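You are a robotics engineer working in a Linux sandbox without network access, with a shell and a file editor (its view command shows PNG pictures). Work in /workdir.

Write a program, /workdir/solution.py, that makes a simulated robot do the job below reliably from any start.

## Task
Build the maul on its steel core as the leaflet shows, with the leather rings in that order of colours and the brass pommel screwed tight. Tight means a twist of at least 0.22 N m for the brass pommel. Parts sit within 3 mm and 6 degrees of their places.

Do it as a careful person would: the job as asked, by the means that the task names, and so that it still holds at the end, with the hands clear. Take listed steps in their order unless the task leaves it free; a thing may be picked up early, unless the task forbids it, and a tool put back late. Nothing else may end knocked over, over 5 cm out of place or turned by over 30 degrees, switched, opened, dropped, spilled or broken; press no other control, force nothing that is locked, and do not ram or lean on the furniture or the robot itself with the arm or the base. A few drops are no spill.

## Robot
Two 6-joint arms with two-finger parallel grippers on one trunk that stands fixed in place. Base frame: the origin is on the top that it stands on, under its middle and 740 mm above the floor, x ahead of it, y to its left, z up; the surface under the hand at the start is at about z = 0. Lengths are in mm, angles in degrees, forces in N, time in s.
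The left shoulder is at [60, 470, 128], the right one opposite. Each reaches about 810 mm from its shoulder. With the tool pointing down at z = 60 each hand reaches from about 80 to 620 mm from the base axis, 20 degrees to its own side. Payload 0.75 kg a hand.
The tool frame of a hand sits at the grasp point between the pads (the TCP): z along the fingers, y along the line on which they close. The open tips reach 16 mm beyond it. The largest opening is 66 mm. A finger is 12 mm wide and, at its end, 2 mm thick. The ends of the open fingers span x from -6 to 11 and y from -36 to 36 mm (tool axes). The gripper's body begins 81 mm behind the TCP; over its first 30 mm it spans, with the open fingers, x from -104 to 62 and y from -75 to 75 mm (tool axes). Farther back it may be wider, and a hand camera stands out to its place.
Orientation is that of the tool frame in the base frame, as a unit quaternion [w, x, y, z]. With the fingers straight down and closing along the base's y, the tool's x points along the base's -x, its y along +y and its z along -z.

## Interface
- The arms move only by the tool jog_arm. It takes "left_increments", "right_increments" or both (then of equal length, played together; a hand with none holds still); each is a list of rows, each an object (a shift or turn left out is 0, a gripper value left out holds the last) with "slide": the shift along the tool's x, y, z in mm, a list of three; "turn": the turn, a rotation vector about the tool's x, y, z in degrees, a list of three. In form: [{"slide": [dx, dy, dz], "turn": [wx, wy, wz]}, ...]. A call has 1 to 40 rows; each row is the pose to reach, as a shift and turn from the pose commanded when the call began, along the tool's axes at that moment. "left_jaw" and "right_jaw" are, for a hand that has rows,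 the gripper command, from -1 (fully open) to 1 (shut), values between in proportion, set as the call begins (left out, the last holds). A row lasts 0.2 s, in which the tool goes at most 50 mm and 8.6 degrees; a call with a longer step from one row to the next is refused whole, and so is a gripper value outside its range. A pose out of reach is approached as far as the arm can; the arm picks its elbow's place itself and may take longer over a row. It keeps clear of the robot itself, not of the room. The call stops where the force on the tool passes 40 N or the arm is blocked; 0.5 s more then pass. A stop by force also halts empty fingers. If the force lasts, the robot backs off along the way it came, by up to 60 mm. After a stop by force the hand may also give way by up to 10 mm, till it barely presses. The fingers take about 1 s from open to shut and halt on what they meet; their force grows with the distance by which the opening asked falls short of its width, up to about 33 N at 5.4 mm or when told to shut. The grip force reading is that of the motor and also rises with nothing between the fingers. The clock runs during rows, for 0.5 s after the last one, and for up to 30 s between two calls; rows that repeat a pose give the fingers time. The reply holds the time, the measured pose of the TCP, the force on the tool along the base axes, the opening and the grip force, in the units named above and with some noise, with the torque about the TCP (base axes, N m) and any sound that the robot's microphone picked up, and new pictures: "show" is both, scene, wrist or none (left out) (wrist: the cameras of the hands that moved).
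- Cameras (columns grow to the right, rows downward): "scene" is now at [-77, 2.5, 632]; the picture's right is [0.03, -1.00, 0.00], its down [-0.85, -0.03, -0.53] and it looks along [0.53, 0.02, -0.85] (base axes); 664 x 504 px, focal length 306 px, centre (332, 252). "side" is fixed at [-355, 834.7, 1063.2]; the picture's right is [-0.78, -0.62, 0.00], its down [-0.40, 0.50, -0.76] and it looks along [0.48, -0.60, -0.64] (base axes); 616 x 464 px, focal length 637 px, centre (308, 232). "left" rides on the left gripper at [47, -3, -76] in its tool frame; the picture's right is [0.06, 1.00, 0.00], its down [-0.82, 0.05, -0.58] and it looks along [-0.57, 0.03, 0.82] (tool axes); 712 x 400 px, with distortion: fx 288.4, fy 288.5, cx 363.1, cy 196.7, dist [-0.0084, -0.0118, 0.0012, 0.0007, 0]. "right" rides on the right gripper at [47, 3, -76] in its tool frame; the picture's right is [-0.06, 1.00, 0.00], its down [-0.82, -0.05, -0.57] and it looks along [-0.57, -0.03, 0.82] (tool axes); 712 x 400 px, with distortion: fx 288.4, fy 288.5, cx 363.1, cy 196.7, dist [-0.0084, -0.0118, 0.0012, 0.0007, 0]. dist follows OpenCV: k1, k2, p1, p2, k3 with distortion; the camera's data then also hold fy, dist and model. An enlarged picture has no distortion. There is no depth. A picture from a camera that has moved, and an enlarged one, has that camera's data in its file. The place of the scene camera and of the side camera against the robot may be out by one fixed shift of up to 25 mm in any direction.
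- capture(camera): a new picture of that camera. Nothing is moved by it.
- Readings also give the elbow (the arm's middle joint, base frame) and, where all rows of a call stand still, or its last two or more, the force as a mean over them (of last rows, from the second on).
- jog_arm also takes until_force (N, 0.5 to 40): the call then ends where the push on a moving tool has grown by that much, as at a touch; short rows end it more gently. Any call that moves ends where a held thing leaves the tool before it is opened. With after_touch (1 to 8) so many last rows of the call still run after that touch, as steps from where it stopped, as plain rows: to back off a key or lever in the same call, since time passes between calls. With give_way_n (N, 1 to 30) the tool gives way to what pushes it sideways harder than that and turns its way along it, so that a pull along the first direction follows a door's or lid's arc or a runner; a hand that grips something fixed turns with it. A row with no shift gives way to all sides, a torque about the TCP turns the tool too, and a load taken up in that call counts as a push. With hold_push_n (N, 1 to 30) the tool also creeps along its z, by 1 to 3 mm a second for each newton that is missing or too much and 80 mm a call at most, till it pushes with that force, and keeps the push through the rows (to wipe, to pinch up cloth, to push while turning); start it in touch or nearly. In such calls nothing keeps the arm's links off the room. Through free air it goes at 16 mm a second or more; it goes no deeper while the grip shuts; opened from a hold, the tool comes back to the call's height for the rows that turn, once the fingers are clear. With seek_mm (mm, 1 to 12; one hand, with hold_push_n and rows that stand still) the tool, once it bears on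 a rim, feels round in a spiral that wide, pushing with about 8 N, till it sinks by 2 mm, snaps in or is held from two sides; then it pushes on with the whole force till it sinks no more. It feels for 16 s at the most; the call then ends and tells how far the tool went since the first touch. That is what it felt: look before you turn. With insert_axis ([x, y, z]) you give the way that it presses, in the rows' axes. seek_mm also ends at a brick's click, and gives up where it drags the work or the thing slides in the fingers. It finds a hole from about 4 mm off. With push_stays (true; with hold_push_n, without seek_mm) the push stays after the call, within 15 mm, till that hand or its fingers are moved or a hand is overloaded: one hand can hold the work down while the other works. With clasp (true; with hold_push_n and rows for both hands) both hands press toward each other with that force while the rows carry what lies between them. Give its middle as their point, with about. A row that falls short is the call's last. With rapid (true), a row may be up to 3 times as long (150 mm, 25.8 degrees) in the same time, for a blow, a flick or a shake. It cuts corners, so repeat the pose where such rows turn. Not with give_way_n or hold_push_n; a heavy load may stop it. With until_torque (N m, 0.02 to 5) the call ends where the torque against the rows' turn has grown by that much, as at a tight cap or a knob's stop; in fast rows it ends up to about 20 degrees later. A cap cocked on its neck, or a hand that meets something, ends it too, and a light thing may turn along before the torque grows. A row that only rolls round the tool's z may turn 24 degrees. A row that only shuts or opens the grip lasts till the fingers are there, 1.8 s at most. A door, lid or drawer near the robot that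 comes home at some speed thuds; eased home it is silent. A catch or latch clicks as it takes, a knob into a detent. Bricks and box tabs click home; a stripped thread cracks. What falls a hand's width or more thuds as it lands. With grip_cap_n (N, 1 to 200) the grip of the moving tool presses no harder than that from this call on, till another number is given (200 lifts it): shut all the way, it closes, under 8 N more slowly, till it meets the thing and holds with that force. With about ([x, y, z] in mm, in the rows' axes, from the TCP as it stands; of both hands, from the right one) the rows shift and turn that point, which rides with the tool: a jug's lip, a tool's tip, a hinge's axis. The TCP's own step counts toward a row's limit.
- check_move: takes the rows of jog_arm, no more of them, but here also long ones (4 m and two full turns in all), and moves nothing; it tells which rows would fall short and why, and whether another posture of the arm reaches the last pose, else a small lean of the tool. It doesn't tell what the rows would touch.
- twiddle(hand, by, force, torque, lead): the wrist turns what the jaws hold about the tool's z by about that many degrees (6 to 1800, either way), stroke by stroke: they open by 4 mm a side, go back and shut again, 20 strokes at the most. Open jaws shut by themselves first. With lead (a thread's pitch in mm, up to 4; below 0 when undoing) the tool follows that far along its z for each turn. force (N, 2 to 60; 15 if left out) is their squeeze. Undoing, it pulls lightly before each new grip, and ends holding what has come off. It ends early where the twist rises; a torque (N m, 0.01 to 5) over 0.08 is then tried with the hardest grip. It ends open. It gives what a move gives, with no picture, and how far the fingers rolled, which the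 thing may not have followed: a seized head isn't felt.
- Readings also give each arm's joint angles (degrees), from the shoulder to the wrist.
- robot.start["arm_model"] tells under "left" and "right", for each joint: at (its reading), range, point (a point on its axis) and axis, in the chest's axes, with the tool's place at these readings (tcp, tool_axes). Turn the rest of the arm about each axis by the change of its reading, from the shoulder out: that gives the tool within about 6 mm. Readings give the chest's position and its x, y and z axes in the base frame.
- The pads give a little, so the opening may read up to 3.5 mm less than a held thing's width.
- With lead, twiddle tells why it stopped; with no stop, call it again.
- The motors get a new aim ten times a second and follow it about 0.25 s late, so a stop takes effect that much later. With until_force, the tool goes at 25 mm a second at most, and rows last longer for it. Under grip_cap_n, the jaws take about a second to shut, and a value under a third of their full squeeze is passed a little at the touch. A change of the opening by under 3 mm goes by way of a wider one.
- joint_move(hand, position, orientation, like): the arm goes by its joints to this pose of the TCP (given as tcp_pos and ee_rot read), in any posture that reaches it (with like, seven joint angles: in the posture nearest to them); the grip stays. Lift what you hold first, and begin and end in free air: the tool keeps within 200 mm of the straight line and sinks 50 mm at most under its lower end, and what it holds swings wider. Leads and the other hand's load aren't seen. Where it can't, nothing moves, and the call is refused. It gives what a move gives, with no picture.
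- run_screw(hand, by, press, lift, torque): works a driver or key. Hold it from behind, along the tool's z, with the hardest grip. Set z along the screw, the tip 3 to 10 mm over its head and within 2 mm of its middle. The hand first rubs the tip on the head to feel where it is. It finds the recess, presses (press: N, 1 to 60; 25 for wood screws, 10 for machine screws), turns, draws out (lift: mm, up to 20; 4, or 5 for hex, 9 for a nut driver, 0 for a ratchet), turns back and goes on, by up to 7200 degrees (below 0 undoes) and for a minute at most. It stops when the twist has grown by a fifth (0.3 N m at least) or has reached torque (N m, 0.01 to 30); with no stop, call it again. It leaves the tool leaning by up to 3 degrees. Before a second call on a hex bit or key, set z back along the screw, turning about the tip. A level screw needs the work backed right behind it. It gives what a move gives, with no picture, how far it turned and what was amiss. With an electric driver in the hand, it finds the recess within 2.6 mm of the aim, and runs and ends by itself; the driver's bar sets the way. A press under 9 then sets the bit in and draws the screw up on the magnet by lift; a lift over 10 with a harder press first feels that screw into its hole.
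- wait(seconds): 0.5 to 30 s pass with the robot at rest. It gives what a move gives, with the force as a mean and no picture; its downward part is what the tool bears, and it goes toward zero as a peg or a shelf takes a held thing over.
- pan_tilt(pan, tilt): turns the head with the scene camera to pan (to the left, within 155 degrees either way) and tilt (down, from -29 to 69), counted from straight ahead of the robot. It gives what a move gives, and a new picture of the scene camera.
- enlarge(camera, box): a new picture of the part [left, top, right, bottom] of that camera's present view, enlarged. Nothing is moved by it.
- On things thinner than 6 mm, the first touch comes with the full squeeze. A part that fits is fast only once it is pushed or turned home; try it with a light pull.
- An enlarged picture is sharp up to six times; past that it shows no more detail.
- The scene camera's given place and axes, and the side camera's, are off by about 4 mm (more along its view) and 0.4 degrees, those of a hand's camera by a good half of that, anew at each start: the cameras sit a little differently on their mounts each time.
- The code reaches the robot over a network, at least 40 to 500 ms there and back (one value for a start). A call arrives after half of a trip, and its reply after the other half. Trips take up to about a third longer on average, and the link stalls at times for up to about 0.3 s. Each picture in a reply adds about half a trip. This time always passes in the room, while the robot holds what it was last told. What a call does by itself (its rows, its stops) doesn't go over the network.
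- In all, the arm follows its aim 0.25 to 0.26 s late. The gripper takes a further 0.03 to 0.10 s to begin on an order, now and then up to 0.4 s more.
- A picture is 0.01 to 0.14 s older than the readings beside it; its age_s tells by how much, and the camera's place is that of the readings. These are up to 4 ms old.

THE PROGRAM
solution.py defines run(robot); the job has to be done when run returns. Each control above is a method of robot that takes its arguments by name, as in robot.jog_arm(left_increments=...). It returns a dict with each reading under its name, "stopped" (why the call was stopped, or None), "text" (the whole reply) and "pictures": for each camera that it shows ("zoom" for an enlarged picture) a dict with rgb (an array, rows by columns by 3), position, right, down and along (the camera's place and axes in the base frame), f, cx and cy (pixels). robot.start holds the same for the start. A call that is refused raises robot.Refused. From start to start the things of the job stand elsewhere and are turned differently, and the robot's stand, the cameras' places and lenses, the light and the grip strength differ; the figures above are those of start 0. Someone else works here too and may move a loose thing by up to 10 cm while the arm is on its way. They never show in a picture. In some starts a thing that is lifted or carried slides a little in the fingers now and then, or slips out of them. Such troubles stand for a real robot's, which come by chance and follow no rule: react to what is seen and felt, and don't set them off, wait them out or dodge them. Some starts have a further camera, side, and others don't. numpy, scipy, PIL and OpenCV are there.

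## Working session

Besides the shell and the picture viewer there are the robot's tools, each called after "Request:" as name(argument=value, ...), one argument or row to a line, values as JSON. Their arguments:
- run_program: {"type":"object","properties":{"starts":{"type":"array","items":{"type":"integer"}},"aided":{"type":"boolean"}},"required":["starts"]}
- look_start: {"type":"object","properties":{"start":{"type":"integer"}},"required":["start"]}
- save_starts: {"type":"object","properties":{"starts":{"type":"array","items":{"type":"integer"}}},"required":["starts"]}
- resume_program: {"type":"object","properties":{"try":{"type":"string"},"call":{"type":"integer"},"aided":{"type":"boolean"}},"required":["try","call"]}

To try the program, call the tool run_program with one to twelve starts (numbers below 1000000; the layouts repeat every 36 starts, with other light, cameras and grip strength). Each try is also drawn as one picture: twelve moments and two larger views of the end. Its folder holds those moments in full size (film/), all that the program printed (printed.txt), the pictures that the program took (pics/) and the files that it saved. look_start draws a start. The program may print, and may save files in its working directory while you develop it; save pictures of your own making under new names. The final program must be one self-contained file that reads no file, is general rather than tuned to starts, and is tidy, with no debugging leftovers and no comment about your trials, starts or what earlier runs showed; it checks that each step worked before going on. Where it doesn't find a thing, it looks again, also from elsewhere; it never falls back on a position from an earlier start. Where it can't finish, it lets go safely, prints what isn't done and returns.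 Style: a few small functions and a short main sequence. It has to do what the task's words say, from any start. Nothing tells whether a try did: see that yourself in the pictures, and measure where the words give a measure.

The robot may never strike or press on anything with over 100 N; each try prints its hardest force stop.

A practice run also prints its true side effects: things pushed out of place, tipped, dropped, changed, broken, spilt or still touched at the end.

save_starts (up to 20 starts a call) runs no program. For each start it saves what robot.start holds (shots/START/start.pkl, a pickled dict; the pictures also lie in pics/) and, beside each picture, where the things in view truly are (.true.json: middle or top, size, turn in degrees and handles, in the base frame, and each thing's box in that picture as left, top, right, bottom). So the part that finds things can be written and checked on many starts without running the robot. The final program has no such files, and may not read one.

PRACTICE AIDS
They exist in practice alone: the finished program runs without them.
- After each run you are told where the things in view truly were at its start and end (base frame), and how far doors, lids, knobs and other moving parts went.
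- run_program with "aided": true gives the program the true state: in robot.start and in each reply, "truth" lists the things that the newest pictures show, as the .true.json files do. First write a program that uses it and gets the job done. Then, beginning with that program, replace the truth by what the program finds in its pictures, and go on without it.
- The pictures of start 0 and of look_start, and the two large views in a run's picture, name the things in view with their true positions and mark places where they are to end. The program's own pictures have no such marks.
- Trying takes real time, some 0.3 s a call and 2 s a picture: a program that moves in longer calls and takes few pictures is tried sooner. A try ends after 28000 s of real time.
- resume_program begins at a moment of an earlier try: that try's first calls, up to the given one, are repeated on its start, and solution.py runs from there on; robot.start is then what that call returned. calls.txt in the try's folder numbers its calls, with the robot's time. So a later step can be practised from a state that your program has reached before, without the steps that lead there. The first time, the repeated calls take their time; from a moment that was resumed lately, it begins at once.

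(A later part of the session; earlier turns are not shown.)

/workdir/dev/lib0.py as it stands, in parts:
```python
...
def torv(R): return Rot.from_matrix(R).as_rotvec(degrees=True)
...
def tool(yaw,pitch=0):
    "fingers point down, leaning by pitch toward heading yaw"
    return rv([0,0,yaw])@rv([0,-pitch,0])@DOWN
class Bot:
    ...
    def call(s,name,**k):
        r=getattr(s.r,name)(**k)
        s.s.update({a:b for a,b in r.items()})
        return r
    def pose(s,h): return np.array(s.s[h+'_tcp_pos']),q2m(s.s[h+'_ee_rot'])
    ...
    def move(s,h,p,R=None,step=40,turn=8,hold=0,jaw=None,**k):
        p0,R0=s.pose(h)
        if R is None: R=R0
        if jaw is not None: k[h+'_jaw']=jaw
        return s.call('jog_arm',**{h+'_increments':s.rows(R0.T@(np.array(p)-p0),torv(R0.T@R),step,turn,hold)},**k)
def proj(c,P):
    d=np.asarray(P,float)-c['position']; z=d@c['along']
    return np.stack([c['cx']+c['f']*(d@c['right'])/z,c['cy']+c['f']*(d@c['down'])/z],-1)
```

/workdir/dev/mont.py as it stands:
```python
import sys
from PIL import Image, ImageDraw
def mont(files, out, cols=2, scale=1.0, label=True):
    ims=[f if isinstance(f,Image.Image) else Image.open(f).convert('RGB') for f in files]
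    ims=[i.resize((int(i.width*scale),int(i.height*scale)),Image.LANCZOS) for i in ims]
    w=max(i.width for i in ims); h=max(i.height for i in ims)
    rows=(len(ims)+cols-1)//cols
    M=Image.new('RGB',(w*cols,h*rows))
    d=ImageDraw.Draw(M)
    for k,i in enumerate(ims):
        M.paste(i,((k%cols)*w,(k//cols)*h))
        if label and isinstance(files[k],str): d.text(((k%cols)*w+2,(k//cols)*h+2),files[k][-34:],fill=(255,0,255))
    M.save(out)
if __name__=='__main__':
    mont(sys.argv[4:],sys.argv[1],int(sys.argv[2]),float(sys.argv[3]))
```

Request:
run_program(
  starts=[1,2,3,37],
  aided=true,
)

```text
start 1: the program ran to its end; ended at 12 s after 10 calls; force stops 0; side effects: none; picture: runs/003_start1/film.png
truly, at the start (base frame, mm): maul head middle [401.0, -159.0, 47.0], turned 165.0 degrees; brass guard middle [223.0, -285.0, 19.0], turned -56.0 degrees; leather grip ring middle [191.0, 123.0, 16.0], turned -131.0 degrees; leather grip ring middle [289.0, 17.0, 21.0], turned -158.0 degrees; leather grip ring middle [282.0, -133.0, 21.0], turned -52.0 degrees; leather grip ring middle [183.0, -115.0, 9.0], turned 26.0 degrees; leather grip ring middle [352.0, -331.0, 21.0], turned 91.0 degrees; leather grip ring middle [407.0, 12.0, 21.0], turned -69.0 degrees; ferrule middle [185.0, 276.0, 5.0], turned -51.0 degrees; brass pommel middle [318.0, -226.0, 23.0], turned 16.0 degrees; maul core middle [310.0, -45.0, 122.0], turned -90.0 degrees; maul kit board middle [310.0, -45.0, 12.0], turned -90.0 degrees; leaflet middle [569.0, 325.0, 133.0], turned -94.0 degrees; polishing cloth middle [305.0, 433.0, 15.0], its own corners [[346.0, 379.0, 1.0], [384.0, 504.0, 1.0], [378.0, 505.0, 1.0], [205.0, 461.0, 1.0]], 36% lying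 open; polishing cloth middle [331.0, -549.0, 15.0], its own corners [[406.0, -544.0, 1.0], [331.0, -500.0, 8.0], [192.0, -494.0, 1.0], [358.0, -623.0, 1.0]], 32% lying open
truly, at the end (base frame, mm): maul head middle [401.0, -159.0, 47.0], turned 165.0 degrees; brass guard middle [223.0, -285.0, 19.0], turned -56.0 degrees; leather grip ring middle [191.0, 123.0, 16.0], turned -131.0 degrees; leather grip ring middle [289.0, 17.0, 21.0], turned -158.0 degrees; leather grip ring middle [282.0, -133.0, 21.0], turned -52.0 degrees; leather grip ring middle [183.0, -115.0, 9.0], turned 26.0 degrees; leather grip ring middle [352.0, -331.0, 21.0], turned 91.0 degrees; leather grip ring middle [407.0, 12.0, 21.0], turned -69.0 degrees; ferrule middle [185.0, 276.0, 5.0], turned -51.0 degrees; brass pommel middle [318.0, -226.0, 23.0], turned 16.0 degrees; polishing cloth middle [331.0, -549.0, 15.0], its own corners [[406.0, -544.0, 1.0], [331.0, -500.0, 8.0], [192.0, -494.0, 1.0], [358.0, -623.0, 1.0]], 32% lying open; polishing cloth middle [305.0, 433.0, 15.0], its own corners [[346.0, 379.0, 1.0], [384.0, 504.0, 1.0], [378.0, 505.0, 1.0], [205.0, 461.0, 1.0]], 36% lying open; leaflet middle [569.0, 325.0, 133.0], turned -94.0 degrees; red t-shirt middle [50.0, -861.0, 28.0], its own corners (two of the hem, then the upper outer ends) [[-13.0, -843.0, 2.0], [16.0, -930.0, 2.0], [46.0, -957.0, 1.0], [6.0, -779.0, 1.0]], the middle of its top edge [150.0, -882.0, 2.0], 20% lying open
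t: 3.9
left_tcp_pos: [294.4, 560.4, 253.2]
left_ee_rot: [-0.001, -0.166, 0.986, -0.007]
left_wrist_force: [-6.3, -2.3, -3.4]
left_ft_torque: [-0.17, 0.34, -0.02]
left_gripper_width: 65.9
left_finger_force: 0.1
left_joint angles: [-21.7, -20.1, 0.0, 105.7, 0.8, 94.6, -2.5]
left_elbow: [16.0, 452.9, 430.0]
right_tcp_pos: [294.2, -196.9, 270.3]
right_ee_rot: [-0.004, -0.001, 1.0, -0.004]
right_wrist_force: [0.2, 1.7, 1.3]
right_ft_torque: [-0.17, 0.02, -0.04]
right_gripper_width: 65.9
right_finger_force: 0.1
right_joint angles: [49.3, 1.1, 0.0, 80.7, 0.2, 99.0, 49.2]
right_elbow: [101.9, -420.8, 427.1]
left joints allow a turn about the tool's z of: [170.0, -170.0]
chest position: [0.1, -0.0, 128.0]
chest axes: [[1.0, 0.0, 0.0], [0.0, 1.0, 0.0], [0.0, 0.0, 1.0]]
head pan, tilt: [-0.1, 59.3]
t: 7.5
left_tcp_pos: [294.2, 562.3, 253.1]
left_ee_rot: [0.001, -0.17, 0.985, -0.007]
left_wrist_force: [-5.4, -2.9, -1.9]
left_ft_torque: [-0.04, 0.35, -0.02]
left_gripper_width: 65.9
left_finger_force: 0.1
left_joint angles: [-22.1, -20.0, 0.0, 105.7, 0.8, 94.5, -2.5]
left_elbow: [16.8, 451.8, 430.1]
right_tcp_pos: [298.5, -560.4, 249.7]
right_ee_rot: [0.003, 0.167, 0.986, 0.007]
right_wrist_force: [-5.7, 2.0, -0.8]
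right_ft_torque: [0.18, 0.29, -0.05]
right_gripper_width: 65.9
right_finger_force: 0.1
right_joint angles: [-21.4, -19.7, 0.0, 106.1, 0.8, 93.5, -2.2]
right_elbow: [18.1, -454.1, 431.1]
right joints allow a turn about the tool's z of: [170.0, -170.0]
chest position: [0.1, -0.0, 128.0]
chest axes: [[1.0, 0.0, 0.0], [0.0, 1.0, 0.0], [0.0, 0.0, 1.0]]
head pan, tilt: [-0.1, 59.3]
8.908786296844482
21.76378321647644

start 2: the program ran to its end; ended at 15 s after 10 calls; force stops 0; side effects: none; picture: runs/003_start2/film.png
truly, at the start (base frame, mm): maul head middle [333.0, 216.0, 47.0], turned 139.0 degrees; brass guard middle [171.0, -137.0, 7.0], turned -177.0 degrees; leather grip ring middle [156.0, -64.0, 9.0], turned -45.0 degrees; leather grip ring middle [429.0, 238.0, 16.0], turned 90.0 degrees; leather grip ring middle [339.0, 28.0, 21.0], turned -117.0 degrees; leather grip ring middle [401.0, 118.0, 21.0], turned 137.0 degrees; leather grip ring middle [230.0, 65.0, 21.0], turned 151.0 degrees; leather grip ring middle [168.0, 21.0, 9.0], turned 74.0 degrees; ferrule middle [424.0, 32.0, 15.0], turned -2.0 degrees; brass pommel middle [237.0, -367.0, 11.0], turned 54.0 degrees; maul core middle [310.0, -45.0, 122.0], turned -90.0 degrees; maul kit board middle [310.0, -45.0, 12.0], turned -90.0 degrees; leaflet middle [564.0, 273.0, 133.0], turned -90.0 degrees; polishing cloth middle [305.0, 433.0, 15.0], its own corners [[346.0, 379.0, 1.0], [384.0, 504.0, 1.0], [378.0, 505.0, 1.0], [205.0, 461.0, 1.0]], 36% lying open
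truly, at the end (base frame, mm): maul head middle [333.0, 216.0, 47.0], turned 139.0 degrees; brass guard middle [171.0, -137.0, 7.0], turned -177.0 degrees; leather grip ring middle [156.0, -64.0, 9.0], turned -45.0 degrees; leather grip ring middle [429.0, 238.0, 16.0], turned 90.0 degrees; leather grip ring middle [339.0, 28.0, 21.0], turned -117.0 degrees; leather grip ring middle [401.0, 118.0, 21.0], turned 137.0 degrees; leather grip ring middle [230.0, 65.0, 21.0], turned 151.0 degrees; leather grip ring middle [168.0, 21.0, 9.0], turned 74.0 degrees; ferrule middle [424.0, 32.0, 15.0], turned -2.0 degrees; brass pommel middle [237.0, -367.0, 11.0], turned 54.0 degrees; polishing cloth middle [331.0, -549.0, 15.0], its own corners [[406.0, -544.0, 1.0], [331.0, -500.0, 8.0], [192.0, -494.0, 1.0], [358.0, -623.0, 1.0]], 32% lying open; polishing cloth middle [305.0, 433.0, 15.0], its own corners [[346.0, 379.0, 1.0], [384.0, 504.0, 1.0], [378.0, 505.0, 1.0], [205.0, 461.0, 1.0]], 36% lying open; leaflet middle [564.0, 273.0, 133.0], turned -90.0 degrees; red t-shirt middle [50.0, -861.0, 28.0], its own corners (two of the hem, then the upper outer ends) [[-13.0, -843.0, 2.0], [16.0, -930.0, 2.0], [46.0, -957.0, 1.0], [6.0, -779.0, 1.0]], the middle of its top edge [150.0, -882.0, 2.0], 20% lying open
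t: 4.0
left_tcp_pos: [292.0, 561.6, 252.6]
left_ee_rot: [0.001, -0.169, 0.986, -0.006]
left_wrist_force: [-3.5, -2.4, 0.1]
left_ft_torque: [-0.2, 0.36, 0.0]
left_gripper_width: 66.0
left_finger_force: 0.0
left_joint angles: [-22.1, -20.6, 0.0, 106.3, 0.7, 94.4, -2.6]
left_elbow: [14.0, 451.1, 430.1]
right_tcp_pos: [279.5, -78.7, 270.1]
right_ee_rot: [-0.001, 0.0, 1.0, -0.006]
right_wrist_force: [-3.3, -8.6, -5.9]
right_ft_torque: [0.33, -0.11, 0.04]
right_gripper_width: 66.0
right_finger_force: 0.1
right_joint angles: [60.8, 21.0, 0.0, 53.0, -0.2, 106.8, 60.7]
right_elbow: [139.0, -328.1, 387.2]
left joints allow a turn about the tool's z of: [170.0, -170.0]
chest position: [-0.0, -0.1, 128.0]
chest axes: [[1.0, 0.0, 0.0], [0.0, 1.0, 0.0], [0.0, 0.0, 1.0]]
head pan, tilt: [-16.0, 54.2]
t: 8.5
left_tcp_pos: [291.9, 562.8, 252.3]
left_ee_rot: [0.0, -0.171, 0.985, -0.006]
left_wrist_force: [-3.7, -2.2, -0.5]
left_ft_torque: [-0.11, 0.26, 0.05]
left_gripper_width: 66.0
left_finger_force: 0.1
left_joint angles: [-22.4, -20.4, 0.0, 106.2, 0.7, 94.4, -2.7]
left_elbow: [15.0, 451.1, 430.0]
right_tcp_pos: [295.0, -559.9, 254.0]
right_ee_rot: [0.003, 0.172, 0.985, 0.009]
right_wrist_force: [-4.6, 1.8, -1.2]
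right_ft_torque: [0.22, 0.37, -0.06]
right_gripper_width: 66.0
right_finger_force: 0.2
right_joint angles: [-21.8, -20.2, 0.0, 105.7, 1.1, 94.5, -2.0]
right_elbow: [16.0, -452.1, 430.1]
right joints allow a turn about the tool's z of: [170.0, -170.0]
chest position: [-0.0, -0.1, 128.0]
chest axes: [[1.0, 0.0, 0.0], [0.0, 1.0, 0.0], [0.0, 0.0, 1.0]]
head pan, tilt: [-16.0, 54.2]
9.965210914611816
24.93951177597046

start 3: the program ran to its end; ended at 11 s after 10 calls; force stops 0; side effects: none; picture: runs/003_start3/film.png
truly, at the start (base frame, mm): maul head middle [345.0, 162.0, 47.0], turned 45.0 degrees; brass guard middle [254.0, -188.0, 19.0], turned 121.0 degrees; leather grip ring middle [228.0, -259.0, 9.0], turned -119.0 degrees; leather grip ring middle [492.0, 27.0, 9.0], turned -17.0 degrees; leather grip ring middle [281.0, -29.0, 21.0], turned 68.0 degrees; leather grip ring middle [428.0, 97.0, 21.0], turned -132.0 degrees; leather grip ring middle [507.0, -119.0, 9.0], turned 115.0 degrees; leather grip ring middle [298.0, 89.0, 21.0], turned 147.0 degrees; ferrule middle [283.0, 253.0, 17.0], turned -126.0 degrees; brass pommel middle [215.0, -59.0, 11.0], turned 9.0 degrees; maul core middle [360.0, 5.0, 122.0], turned -90.0 degrees; maul kit board middle [360.0, 5.0, 12.0], turned -90.0 degrees; leaflet middle [612.0, 288.0, 133.0], turned -92.0 degrees; polishing cloth middle [354.0, 483.0, 15.0], its own corners [[396.0, 429.0, 1.0], [434.0, 554.0, 1.0], [428.0, 555.0, 1.0], [255.0, 512.0, 1.0]], 36% lying open
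truly, at the end (base frame, mm): maul head middle [345.0, 162.0, 47.0], turned 45.0 degrees; brass guard middle [254.0, -188.0, 19.0], turned 121.0 degrees; leather grip ring middle [228.0, -259.0, 9.0], turned -119.0 degrees; leather grip ring middle [492.0, 27.0, 9.0], turned -17.0 degrees; leather grip ring middle [281.0, -29.0, 21.0], turned 68.0 degrees; leather grip ring middle [428.0, 97.0, 21.0], turned -132.0 degrees; leather grip ring middle [507.0, -119.0, 9.0], turned 115.0 degrees; leather grip ring middle [298.0, 89.0, 21.0], turned 147.0 degrees; ferrule middle [283.0, 253.0, 17.0], turned -126.0 degrees; brass pommel middle [215.0, -59.0, 11.0], turned 9.0 degrees; polishing cloth middle [354.0, 483.0, 15.0], its own corners [[396.0, 429.0, 1.0], [434.0, 554.0, 1.0], [428.0, 555.0, 1.0], [255.0, 512.0, 1.0]], 36% lying open; polishing cloth middle [381.0, -499.0, 15.0], its own corners [[456.0, -494.0, 1.0], [381.0, -450.0, 8.0], [242.0, -444.0, 1.0], [408.0, -573.0, 1.0]], 32% lying open; red t-shirt middle [100.0, -811.0, 28.0], its own corners (two of the hem, then the upper outer ends) [[37.0, -793.0, 2.0], [66.0, -880.0, 2.0], [96.0, -907.0, 1.0], [56.0, -729.0, 1.0]], the middle of its top edge [200.0, -832.0, 2.0], 20% lying open; leaflet middle [612.0, 288.0, 133.0], turned -92.0 degrees
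t: 3.6
left_tcp_pos: [295.2, 560.4, 252.8]
left_ee_rot: [0.002, -0.167, 0.986, -0.009]
left_wrist_force: [-8.1, -3.0, -4.5]
left_ft_torque: [-0.11, 0.31, -0.05]
left_gripper_width: 66.0
left_finger_force: 0.0
left_joint angles: [-21.8, -20.1, 0.0, 105.8, 1.0, 94.3, -2.6]
left_elbow: [16.1, 452.1, 430.1]
right_tcp_pos: [335.1, -113.5, 269.5]
right_ee_rot: [-0.003, -0.001, 1.0, -0.004]
right_wrist_force: [1.8, 3.5, 3.6]
right_ft_torque: [-0.2, 0.22, 0.04]
right_gripper_width: 66.0
right_finger_force: 0.0
right_joint angles: [52.4, 21.2, 0.0, 52.7, 0.0, 106.7, 52.2]
right_elbow: [160.1, -340.0, 385.9]
left joints allow a turn about the tool's z of: [170.0, -170.0]
chest position: [0.1, 0.0, 128.0]
chest axes: [[1.0, 0.0, 0.0], [0.0, 1.0, 0.0], [0.0, 0.0, 1.0]]
head pan, tilt: [1.6, 56.4]
t: 7.5
left_tcp_pos: [295.9, 562.8, 252.5]
left_ee_rot: [0.004, -0.17, 0.985, -0.008]
left_wrist_force: [-5.7, -3.1, -2.8]
left_ft_torque: [-0.06, 0.3, -0.03]
left_gripper_width: 66.0
left_finger_force: 0.0
left_joint angles: [-22.2, -19.9, 0.0, 105.7, 1.0, 94.0, -2.6]
left_elbow: [17.0, 452.9, 430.0]
right_tcp_pos: [293.5, -561.9, 253.5]
right_ee_rot: [0.001, 0.169, 0.986, 0.007]
right_wrist_force: [-4.9, 2.6, -2.4]
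right_ft_torque: [0.22, 0.34, -0.03]
right_gripper_width: 66.0
right_finger_force: 0.0
right_joint angles: [-22.1, -20.3, 0.0, 105.9, 0.8, 94.5, -2.6]
right_elbow: [14.8, -451.9, 430.0]
right joints allow a turn about the tool's z of: [170.0, -170.0]
chest position: [0.1, 0.0, 128.0]
chest axes: [[1.0, 0.0, 0.0], [0.0, 1.0, 0.0], [0.0, 0.0, 1.0]]
head pan, tilt: [1.6, 56.4]
8.753588676452637
20.174898624420166

start 37: the program ran to its end; ended at 16 s after 10 calls; force stops 0; side effects: none; picture: runs/003_start37/film.png
truly, at the start (base frame, mm): maul head middle [401.0, -159.0, 47.0], turned 165.0 degrees; brass guard middle [223.0, -285.0, 19.0], turned -56.0 degrees; leather grip ring middle [191.0, 123.0, 16.0], turned -131.0 degrees; leather grip ring middle [289.0, 17.0, 21.0], turned -158.0 degrees; leather grip ring middle [282.0, -133.0, 21.0], turned -52.0 degrees; leather grip ring middle [183.0, -115.0, 9.0], turned 26.0 degrees; leather grip ring middle [352.0, -331.0, 21.0], turned 91.0 degrees; leather grip ring middle [407.0, 12.0, 21.0], turned -69.0 degrees; ferrule middle [185.0, 276.0, 5.0], turned -51.0 degrees; brass pommel middle [318.0, -226.0, 23.0], turned 16.0 degrees; maul core middle [310.0, -45.0, 122.0], turned -90.0 degrees; maul kit board middle [310.0, -45.0, 12.0], turned -90.0 degrees; leaflet middle [569.0, 325.0, 133.0], turned -94.0 degrees; polishing cloth middle [305.0, 433.0, 15.0], its own corners [[346.0, 379.0, 1.0], [384.0, 504.0, 1.0], [378.0, 505.0, 1.0], [205.0, 461.0, 1.0]], 36% lying open; polishing cloth middle [331.0, -549.0, 15.0], its own corners [[406.0, -544.0, 1.0], [331.0, -500.0, 8.0], [192.0, -494.0, 1.0], [358.0, -623.0, 1.0]], 32% lying open
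truly, at the end (base frame, mm): maul head middle [401.0, -159.0, 47.0], turned 165.0 degrees; brass guard middle [223.0, -285.0, 19.0], turned -56.0 degrees; leather grip ring middle [191.0, 123.0, 16.0], turned -131.0 degrees; leather grip ring middle [289.0, 17.0, 21.0], turned -158.0 degrees; leather grip ring middle [282.0, -133.0, 21.0], turned -52.0 degrees; leather grip ring middle [183.0, -115.0, 9.0], turned 26.0 degrees; leather grip ring middle [352.0, -331.0, 21.0], turned 91.0 degrees; leather grip ring middle [407.0, 12.0, 21.0], turned -69.0 degrees; ferrule middle [185.0, 276.0, 5.0], turned -51.0 degrees; brass pommel middle [318.0, -226.0, 23.0], turned 16.0 degrees; polishing cloth middle [331.0, -549.0, 15.0], its own corners [[406.0, -544.0, 1.0], [331.0, -500.0, 8.0], [192.0, -494.0, 1.0], [358.0, -623.0, 1.0]], 32% lying open; polishing cloth middle [305.0, 433.0, 15.0], its own corners [[346.0, 379.0, 1.0], [384.0, 504.0, 1.0], [378.0, 505.0, 1.0], [205.0, 461.0, 1.0]], 36% lying open; leaflet middle [569.0, 325.0, 133.0], turned -94.0 degrees; red t-shirt middle [50.0, -861.0, 28.0], its own corners (two of the hem, then the upper outer ends) [[-13.0, -843.0, 2.0], [16.0, -930.0, 2.0], [46.0, -957.0, 1.0], [6.0, -779.0, 1.0]], the middle of its top edge [150.0, -882.0, 2.0], 20% lying open
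t: 4.5
left_tcp_pos: [297.3, 558.8, 249.7]
left_ee_rot: [0.001, -0.169, 0.986, -0.007]
left_wrist_force: [-4.2, -2.6, -0.2]
left_ft_torque: [-0.12, 0.39, 0.05]
left_gripper_width: 66.1
left_finger_force: 0.2
left_joint angles: [-21.1, -19.9, 0.0, 106.2, 0.8, 93.7, -1.7]
left_elbow: [17.0, 453.0, 429.8]
right_tcp_pos: [302.4, -184.7, 270.3]
right_ee_rot: [-0.004, -0.001, 1.0, -0.004]
right_wrist_force: [-0.1, -0.9, -1.6]
right_ft_torque: [0.03, -0.15, -0.04]
right_gripper_width: 66.1
right_finger_force: 0.1
right_joint angles: [49.6, 4.1, 0.0, 76.9, 0.1, 99.8, 49.5]
right_elbow: [111.9, -408.9, 423.0]
left joints allow a turn about the tool's z of: [170.0, -170.0]
chest position: [-0.0, 0.0, 128.0]
chest axes: [[1.0, 0.0, 0.0], [0.0, 1.0, 0.0], [0.0, 0.0, 1.0]]
head pan, tilt: [-0.6, 48.7]
t: 8.7
left_tcp_pos: [297.4, 560.2, 249.8]
left_ee_rot: [0.001, -0.171, 0.985, -0.007]
left_wrist_force: [-4.7, -2.6, -0.9]
left_ft_torque: [-0.06, 0.29, 0.04]
left_gripper_width: 66.1
left_finger_force: 0.0
left_joint angles: [-21.5, -19.8, 0.0, 106.1, 0.8, 93.7, -1.8]
left_elbow: [18.1, 453.0, 429.9]
right_tcp_pos: [292.3, -561.3, 250.3]
right_ee_rot: [0.006, 0.169, 0.986, 0.007]
right_wrist_force: [-3.7, 2.1, 0.5]
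right_ft_torque: [0.02, 0.26, -0.04]
right_gripper_width: 66.1
right_finger_force: 0.0
right_joint angles: [-22.2, -20.9, 0.0, 107.0, 0.9, 93.5, -2.7]
right_elbow: [12.0, -451.0, 429.9]
right joints allow a turn about the tool's z of: [170.0, -170.0]
chest position: [-0.0, 0.0, 128.0]
chest axes: [[1.0, 0.0, 0.0], [0.0, 1.0, 0.0], [0.0, 0.0, 1.0]]
head pan, tilt: [-0.6, 48.7]
9.859868288040161
23.50273036956787
```

```bash
cd /workdir; ls runs runs/*_start1/pics; cat runs/*_start1/calls.txt
```

```text
runs:
002_start0
003_start1
003_start2
003_start3
003_start37

runs/003_start1/pics:
000_left.json
000_left.png
000_right.json
000_right.png
000_scene.json
000_scene.png
000_side.json
000_side.png
006_scene.json
006_scene.png
007_zoom.json
007_zoom.png
008_scene.json
008_scene.png
009_zoom.json
009_zoom.png
010_zoom.json
010_zoom.png
011_zoom.json
011_zoom.png
1 1.9 s jog_arm
2 3.9 s jog_arm
3 5.4 s jog_arm
4 7.5 s jog_arm
5 8.9 s pan_tilt
6 9.2 s enlarge
7 10.7 s pan_tilt
8 10.9 s enlarge
9 11.2 s enlarge
10 11.4 s enlarge
```

```bash
cd /workdir && python3 dev/mont.py tmp/a.png 2 1 runs/003_start{1,2,3,37}/pics/007_zoom.png runs/003_start{2,3}/pics/009_zoom.png
```

```text
(no output)
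```

View /workdir/tmp/a.png

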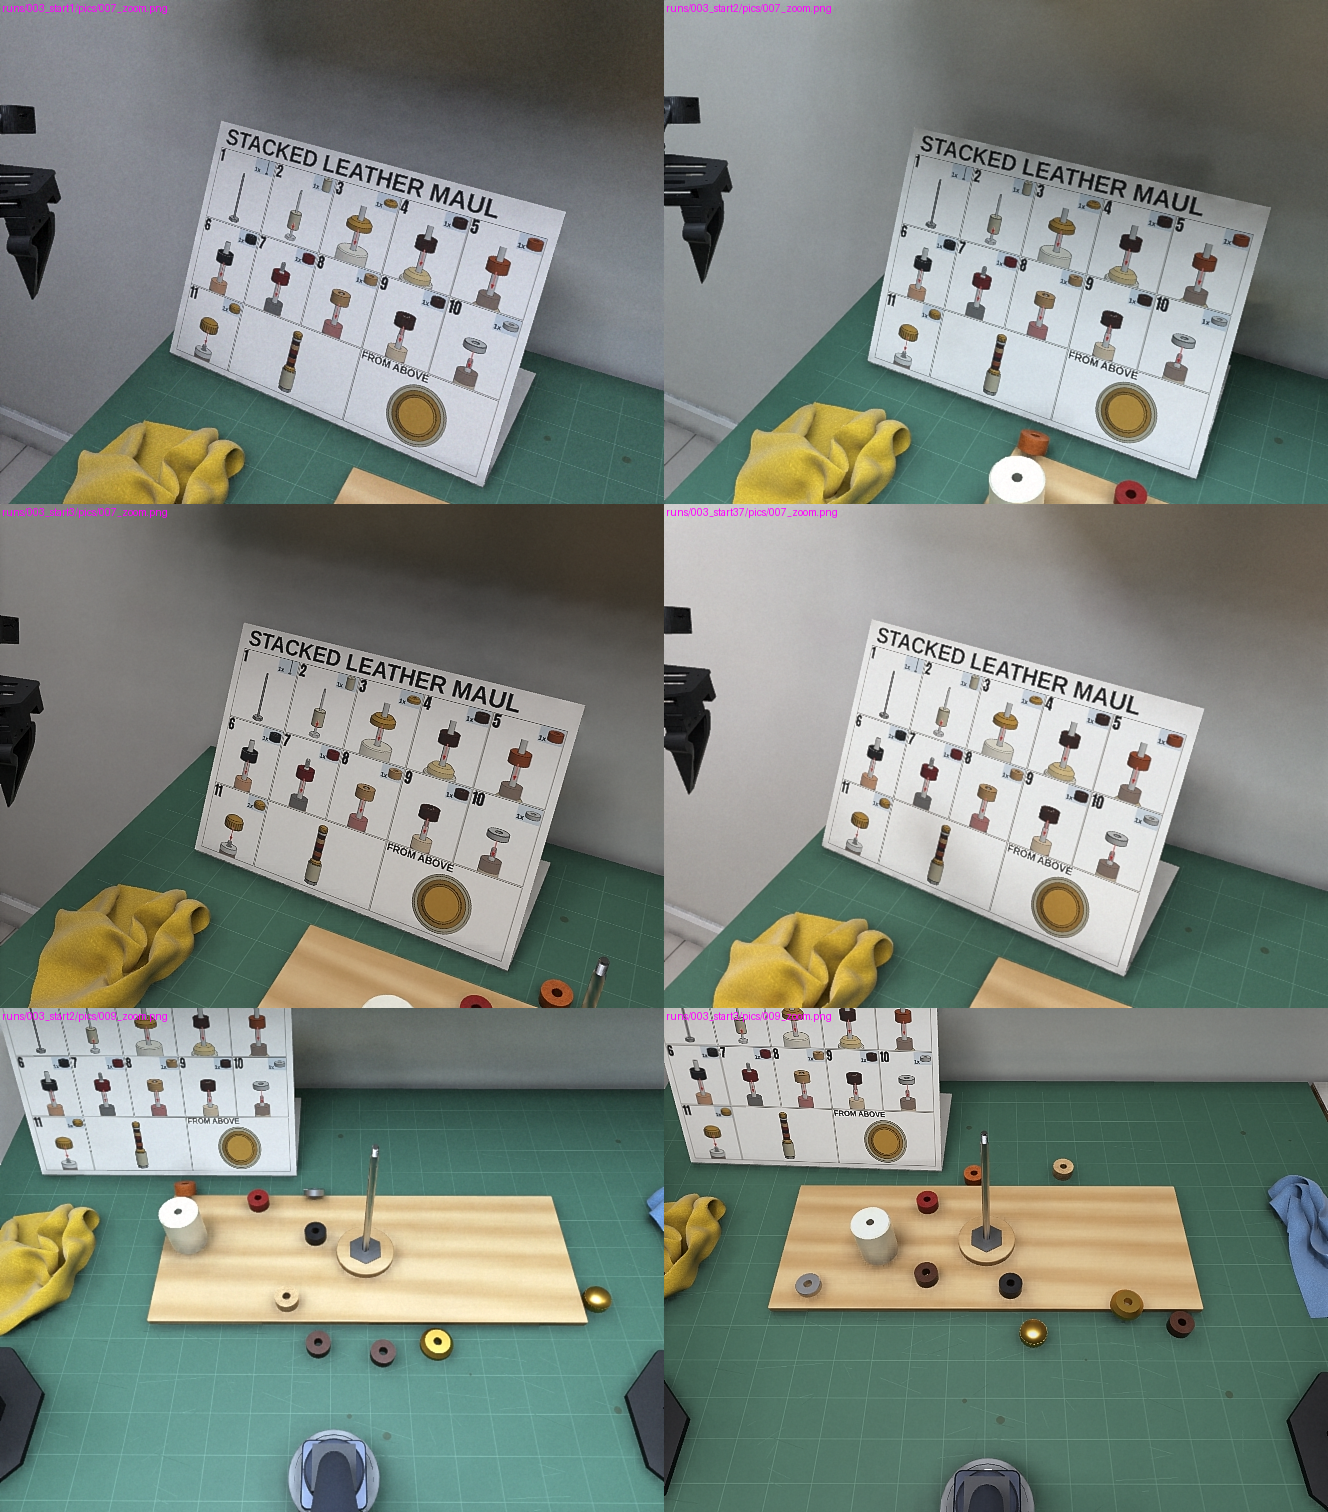

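```bash
cd /workdir && cat >> dev/lib0.py <<'EOF'
def zoom(b,name,P,half):
    "enlarged picture round P, half = half width in mm"
    if name=='scene': c=b.scene
    else:
        p,R=b.pose(name); m=b.mount[name]
        c=dict(m,position=p+R@m['position'],right=R@m['right'],down=R@m['down'],along=R@m['along'])
    H,W=c['rgb'].shape[:2]
    u,v=proj(c,P); hw=min(W/2,max(W/12,half*c['f']/((np.array(P)-c['position'])@c['along']))); hh=hw*H/W
    u=np.clip(u,hw,W-hw); v=np.clip(v,hh,H-hh)
    return b.call('enlarge',camera=name,box=[float(u-hw),float(v-hh),float(u+hw),float(v+hh)])['pictures']['zoom']
def setup(robot):
    b=Bot(robot); b.mount={}
    for h in('left','right'):
        c=robot.start['pictures'][h]; p,R=b.pose(h)
        b.mount[h]=dict(c,position=R.T@(c['position']-p),right=R.T@c['right'],down=R.T@c['down'],along=R.T@c['along'])
    b.scene=robot.start['pictures']['scene']
    return b
def log(*a):
    with open('log.txt','a') as f: print(*a,file=f)
SH={'left':np.array([60,470,128.]),'right':np.array([60,-470,128.])}
def heading(h,P): d=np.array(P)-SH[h]; return np.degrees(np.arctan2(d[1],d[0]))
EOF
cat dev/lib0.py > solution.py; cat >> solution.py <<'EOF'
def run(robot):
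    b=setup(robot); D=[]
    T=[t for t in robot.start['truth'] if t['name'] in('maul head','brass guard','leather grip ring','ferrule','brass pommel')]
    core=np.array([t for t in robot.start['truth'] if t['name']=='maul core'][0]['centre'])
    def park(h):
        sg=1 if h=='left' else -1
        b.move(h,[290,sg*330,290],tool(-sg*30))
        b.move(h,[300,sg*560,250],tool(sg*20))
    def keep(tag,c,h=None): D.append(dict(tag=tag,cam=c,hand=h,s={k:v for k,v in b.s.items() if k!='pictures'}))
    park('left');park('right')
    b.scene=b.call('pan_tilt',pan=0,tilt=58)['pictures']['scene']; keep('scene',b.scene)
    for y in(-190,190): keep('half',zoom(b,'scene',[335,y,0],260))
    for i,t in enumerate(T): keep(f'part{i}',zoom(b,'scene',t['centre'],50))
    keep('core',zoom(b,'scene',core,50))
    for h in('left','right'):
        for i,t in enumerate(T):
            P=np.array(t['centre'])
            if (P[1]>core[1])!=(h=='left'): continue
            R=tool(heading(h,P),30)
            up=50 if i else 80
            p=P-R[:,2]*up
            b.move(h,[p[0],p[1],150],R)
            b.move(h,p,R,hold=2); keep(f'near{i}',zoom(b,h,P,70),h)
            keep(f'wide{i}',zoom(b,h,P,700),h)
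            log(h,i,p,b.pose(h)[0]-p,torv(b.pose(h)[1]@R.T),b.s[h+'_wrist_force'],b.s['stopped'])
            b.move(h,[p[0],p[1],150],R)
        P=np.array([core[0],core[1],231]); R=tool(heading(h,P),35)
        p=P-R[:,2]*150; b.move(h,[p[0],p[1],150],R); b.move(h,[p[0],p[1],280],R)
        for th in(25,35,50):
            R=tool(heading(h,P),th)
            b.move(h,P+[0,0,30],R,hold=2)
            keep(f'tip{th}',zoom(b,h,P,70),h); keep(f'tipwide{th}',zoom(b,h,P,700),h);keep(f'tipscene{th}',zoom(b,'scene',P,50),h)
        park(h)
    pickle.dump((T,core,D),open('data.pkl','wb'))
EOF
```

```text
(no output)
```

Request:
run_program(
  starts=[3,6],
  aided=true,
)

```text
start 3: the program ran to its end; ended at 89 s after 100 calls; force stops 0; side effects: none; picture: runs/004_start3/film.png
truly, at the start (base frame, mm): maul head middle [345.0, 162.0, 47.0], turned 45.0 degrees; brass guard middle [254.0, -188.0, 19.0], turned 121.0 degrees; leather grip ring middle [228.0, -259.0, 9.0], turned -119.0 degrees; leather grip ring middle [492.0, 27.0, 9.0], turned -17.0 degrees; leather grip ring middle [281.0, -29.0, 21.0], turned 68.0 degrees; leather grip ring middle [428.0, 97.0, 21.0], turned -132.0 degrees; leather grip ring middle [507.0, -119.0, 9.0], turned 115.0 degrees; leather grip ring middle [298.0, 89.0, 21.0], turned 147.0 degrees; ferrule middle [283.0, 253.0, 17.0], turned -126.0 degrees; brass pommel middle [215.0, -59.0, 11.0], turned 9.0 degrees; maul core middle [360.0, 5.0, 122.0], turned -90.0 degrees; maul kit board middle [360.0, 5.0, 12.0], turned -90.0 degrees; leaflet middle [612.0, 288.0, 133.0], turned -92.0 degrees; polishing cloth middle [354.0, 483.0, 15.0], its own corners [[396.0, 429.0, 1.0], [434.0, 554.0,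 1.0], [428.0, 555.0, 1.0], [255.0, 512.0, 1.0]], 36% lying open
truly, at the end (base frame, mm): maul head middle [346.0, 162.0, 47.0], turned 46.0 degrees; brass guard middle [254.0, -188.0, 19.0], turned 121.0 degrees; leather grip ring middle [228.0, -259.0, 9.0], turned -119.0 degrees; leather grip ring middle [492.0, 27.0, 9.0], turned -17.0 degrees; leather grip ring middle [281.0, -29.0, 21.0], turned 68.0 degrees; leather grip ring middle [428.0, 97.0, 21.0], turned -132.0 degrees; leather grip ring middle [507.0, -119.0, 9.0], turned 115.0 degrees; leather grip ring middle [298.0, 89.0, 21.0], turned 147.0 degrees; ferrule middle [283.0, 253.0, 17.0], turned -126.0 degrees; brass pommel middle [215.0, -59.0, 11.0], turned 9.0 degrees; polishing cloth middle [354.0, 483.0, 15.0], its own corners [[396.0, 429.0, 1.0], [434.0, 554.0, 1.0], [428.0, 555.0, 1.0], [255.0, 512.0, 1.0]], 36% lying open; polishing cloth middle [381.0, -499.0, 15.0], its own corners [[456.0, -494.0, 1.0], [381.0, -450.0, 8.0], [242.0, -444.0, 1.0], [408.0, -573.0, 1.0]], 32% lying open; red t-shirt middle [100.0, -811.0, 28.0], its own corners (two of the hem, then the upper outer ends) [[37.0, -793.0, 2.0], [66.0, -880.0, 2.0], [96.0, -907.0, 1.0], [56.0, -729.0, 1.0]], the middle of its top edge [200.0, -832.0, 2.0], 20% lying open; leaflet middle [612.0, 288.0, 133.0], turned -92.0 degrees

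start 6: the program ran to its end; ended at 84 s after 100 calls; force stops 0; side effects: none; picture: runs/004_start6/film.png
truly, at the start (base frame, mm): maul head middle [388.0, 138.0, 47.0], turned 125.0 degrees; brass guard middle [157.0, -208.0, 7.0], turned -151.0 degrees; leather grip ring middle [310.0, -130.0, 21.0], turned -143.0 degrees; leather grip ring middle [226.0, -43.0, 21.0], turned 154.0 degrees; leather grip ring middle [451.0, -135.0, 9.0], turned -25.0 degrees; leather grip ring middle [440.0, -37.0, 9.0], turned 95.0 degrees; leather grip ring middle [175.0, -127.0, 9.0], turned 131.0 degrees; leather grip ring middle [418.0, 30.0, 21.0], turned -37.0 degrees; ferrule middle [163.0, 231.0, 5.0], turned 172.0 degrees; brass pommel middle [376.0, -190.0, 23.0], turned 132.0 degrees; maul core middle [310.0, -45.0, 122.0], turned -90.0 degrees; maul kit board middle [310.0, -45.0, 12.0], turned -90.0 degrees; leaflet middle [578.0, 319.0, 133.0], turned -88.0 degrees; polishing cloth middle [305.0, 433.0, 15.0], its own corners [[346.0, 379.0, 1.0], [384.0, 504.0, 1.0], [378.0, 505.0, 1.0], [206.0, 461.0, 1.0]], 36% lying open
truly, at the end (base frame, mm): maul head middle [451.0, 189.0, 47.0], turned 126.0 degrees; brass guard middle [157.0, -208.0, 7.0], turned -151.0 degrees; leather grip ring middle [376.0, -80.0, 21.0], turned -143.0 degrees; leather grip ring middle [291.0, 6.0, 21.0], turned 154.0 degrees; leather grip ring middle [505.0, -130.0, 9.0], turned -17.0 degrees; leather grip ring middle [503.0, -33.0, 9.0], turned 91.0 degrees; leather grip ring middle [175.0, -127.0, 9.0], turned 131.0 degrees; leather grip ring middle [483.0, 82.0, 21.0], turned -37.0 degrees; ferrule middle [163.0, 231.0, 5.0], turned 172.0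 degrees; brass pommel middle [443.0, -139.0, 23.0], turned 132.0 degrees; polishing cloth middle [331.0, -549.0, 15.0], its own corners [[405.0, -544.0, 1.0], [331.0, -500.0, 8.0], [192.0, -494.0, 1.0], [358.0, -623.0, 1.0]], 32% lying open; polishing cloth middle [305.0, 433.0, 15.0], its own corners [[346.0, 379.0, 1.0], [384.0, 504.0, 1.0], [378.0, 505.0, 1.0], [206.0, 461.0, 1.0]], 36% lying open; leaflet middle [578.0, 319.0, 133.0], turned -88.0 degrees
```

```bash
cd /workdir; ls -la runs/004_start3; cat runs/004_*/log.txt
```

```text
total 47568
drwxr-xr-x 4 agent agent     4096 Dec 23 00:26 .
drwxr-xr-x 9 agent agent     4096 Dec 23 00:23 ..
-rw-r--r-- 1 agent agent     1783 Jan  1  1970 calls.txt
-rw-r--r-- 1 agent agent 47474678 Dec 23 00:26 data.pkl
drwxr-xr-x 2 agent agent     4096 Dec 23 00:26 film
-rw-r--r-- 1 agent agent  1196382 Jan  1  1970 film.png
-rw-r--r-- 1 agent agent      834 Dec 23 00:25 log.txt
drwxr-xr-x 2 agent agent     4096 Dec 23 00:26 pics
-rw-r--r-- 1 agent agent        0 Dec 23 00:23 printed.txt
-rw-r--r-- 1 agent agent     4473 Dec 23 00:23 solution.py
left 0 [317.8 191.4 116.3] [ 4.6 -5.3  5. ] [-0.6 -1.  -0.6] [0.0, -1.0, 7.3] None
left 3 [474.5  44.9  52.3] [ 4.4 -2.2  5.3] [-0.6 -0.3  0.6] [2.7, -1.1, 6.5] None
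left 5 [410.4 114.8  64.3] [ 2.3  0.  18.8] [-1.3 -1.4 -0.2] [0.1, -2.6, 6.1] None
left 7 [284.8 110.2  64.3] [-0.9 -4.4 12.4] [-2.  -1.2 -0.5] [-2.7, 2.1, 3.9] None
left 8 [265.1 270.4  60.3] [-0.3  2.5  4.9] [-0.9 -0.5  0.3] [-0.9, -1.1, 8.5] None
right 1 [ 239.8 -208.6   62.3] [0.9 3.3 2.6] [ 0.2 -0.2  0.6] [0.7, 1.5, 8.0] None
right 2 [ 212.4 -278.6   52.3] [-0.1 -2.1  4.8] [ 0.8 -0.4 -0.4] [-0.8, -0.1, 8.8] None
right 4 [269.8 -51.4  64.3] [0.5 4.8 7. ] [ 0.6 -0.5  0.3] [0.3, 2.7, 7.2] None
right 6 [ 487.3 -134.4   52.3] [5.5 0.7 4.2] [ 0.5 -0.6 -0.3] [2.6, 2.4, 5.9] None
right 9 [206.2 -82.4  54.3] [ 2.2  5.3 12.4] [ 1.6 -0.7  0.4] [-1.1, 2.6, 7.3] None
left 0 [359.9 166.5 116.3] [ 2.4 -4.   4. ] [-0.6 -0.6 -0.3] [0.7, -2.0, 6.8] None
left 3 [218.3 -19.2  64.3] [-0.6 -3.8  5.6] [-0.3 -0.4 -0.4] [-0.9, -2.1, 5.6] None
left 5 [425.  -17.   52.3] [  3.9 -11.5  46.2] [-4.6 -2.   1. ] [-3.5, -3.0, 22.6] None
left 7 [402.2  49.4  64.3] [ 4.2 -1.4 29.1] [-2.4 -2.1  0.4] [2.9, -1.1, 16.2] None
left 8 [153.1 254.   48.3] [-1.   0.4  5. ] [-0.7 -0.4 -0.3] [-0.1, 0.7, 8.7] None
right 1 [ 148.3 -231.4   50.3] [ 1.2 -0.5  0.1] [-0.1 -0.2 -0.1] [-0.3, 0.0, 9.9] None
right 2 [ 295.2 -150.1   64.3] [5.9 6.5 6.7] [ 0.4 -0.3 -0.3] [1.8, 1.4, 6.6] None
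right 4 [ 432.  -151.3   52.3] [5.4 2.5 5.6] [ 0.2 -0.3 -0.2] [2.9, 2.0, 7.3] None
right 6 [ 167.1 -150.7   52.3] [-2.9  0.2  7.7] [ 0.9 -0.7  0. ] [0.4, 2.5, 8.9] None
right 9 [ 357.3 -206.6   66.3] [ 4.1 -0.4  7.5] [ 0.6 -0.3 -0.6] [0.3, 3.0, 7.7] None
```

View /workdir/runs/004_start6/film.png

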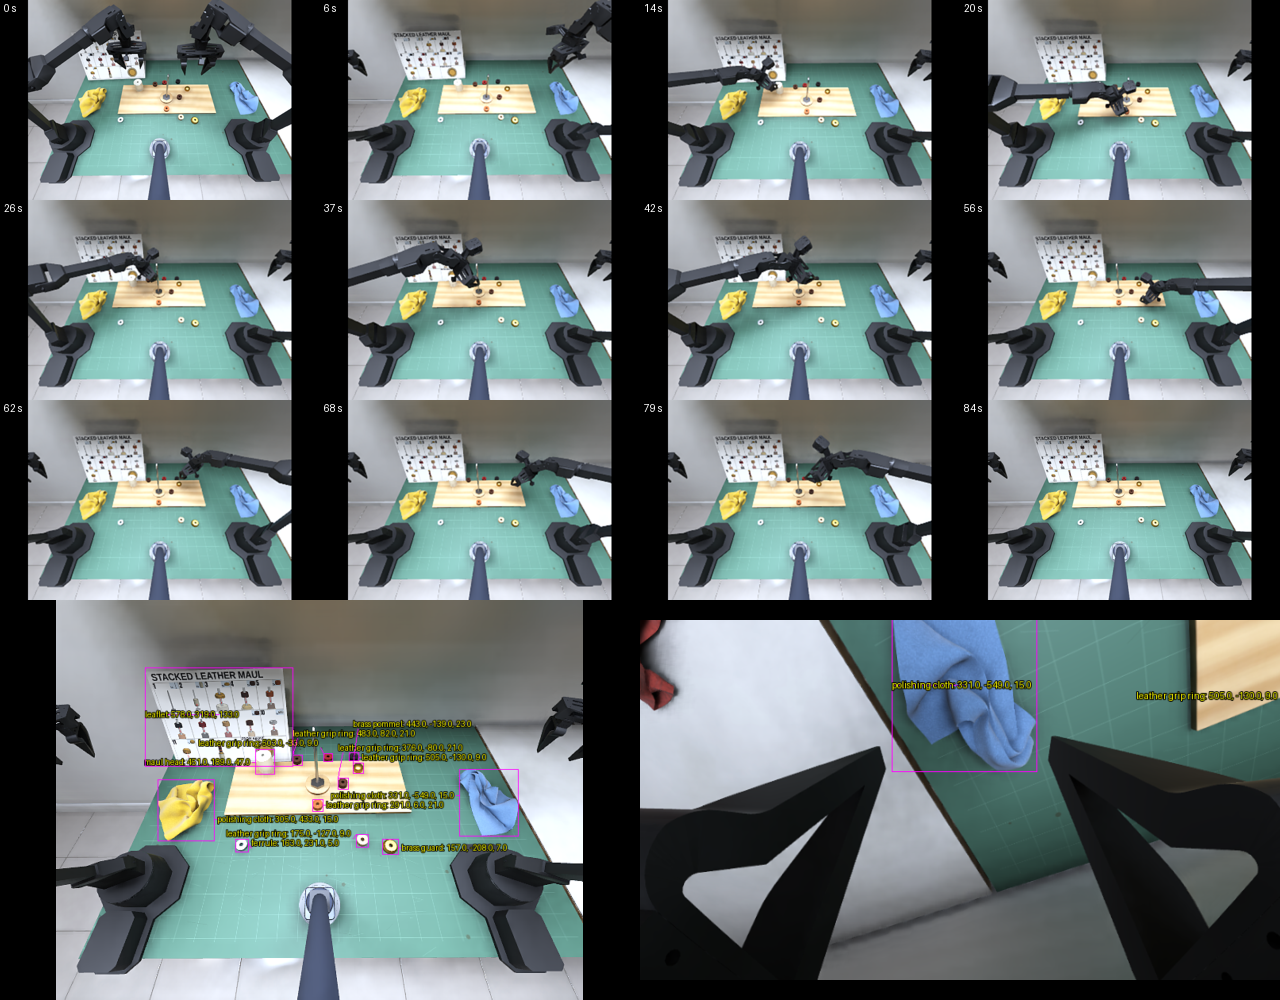

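```bash
cd /workdir && df -h . | tail -1; python3 - <<'EOF'
import pickle,sys
sys.path.insert(0,'dev')
from mont import mont
from PIL import Image
T,core,D=pickle.load(open('runs/004_start3/data.pkl','rb'))
print([(i,d['tag']) for i,d in enumerate(D)])
g=lambda t,k=0:Image.fromarray([d for d in D if d['tag']==t][k]['cam']['rgb'])
mont([g('near0'),g('wide0'),g('near8'),g('near1'),g('near6'),g('near9'),g('tip25'),g('tipwide35'),g('tip50'),g('tipscene25'),g('tipscene35',1),g('tipscene50',1)],'tmp/a.png',3,0.8)
EOF
```

```text
/dev/vda        252G  1.7G   80G   2% /
[(0, 'scene'), (1, 'half'), (2, 'half'), (3, 'part0'), (4, 'part1'), (5, 'part2'), (6, 'part3'), (7, 'part4'), (8, 'part5'), (9, 'part6'), (10, 'part7'), (11, 'part8'), (12, 'part9'), (13, 'core'), (14, 'near0'), (15, 'wide0'), (16, 'near3'), (17, 'wide3'), (18, 'near5'), (19, 'wide5'), (20, 'near7'), (21, 'wide7'), (22, 'near8'), (23, 'wide8'), (24, 'tip25'), (25, 'tipwide25'), (26, 'tipscene25'), (27, 'tip35'), (28, 'tipwide35'), (29, 'tipscene35'), (30, 'tip50'), (31, 'tipwide50'), (32, 'tipscene50'), (33, 'near1'), (34, 'wide1'), (35, 'near2'), (36, 'wide2'), (37, 'near4'), (38, 'wide4'), (39, 'near6'), (40, 'wide6'), (41, 'near9'), (42, 'wide9'), (43, 'tip25'), (44, 'tipwide25'), (45, 'tipscene25'), (46, 'tip35'), (47, 'tipwide35'), (48, 'tipscene35'), (49, 'tip50'), (50, 'tipwide50'), (51, 'tipscene50')]
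```

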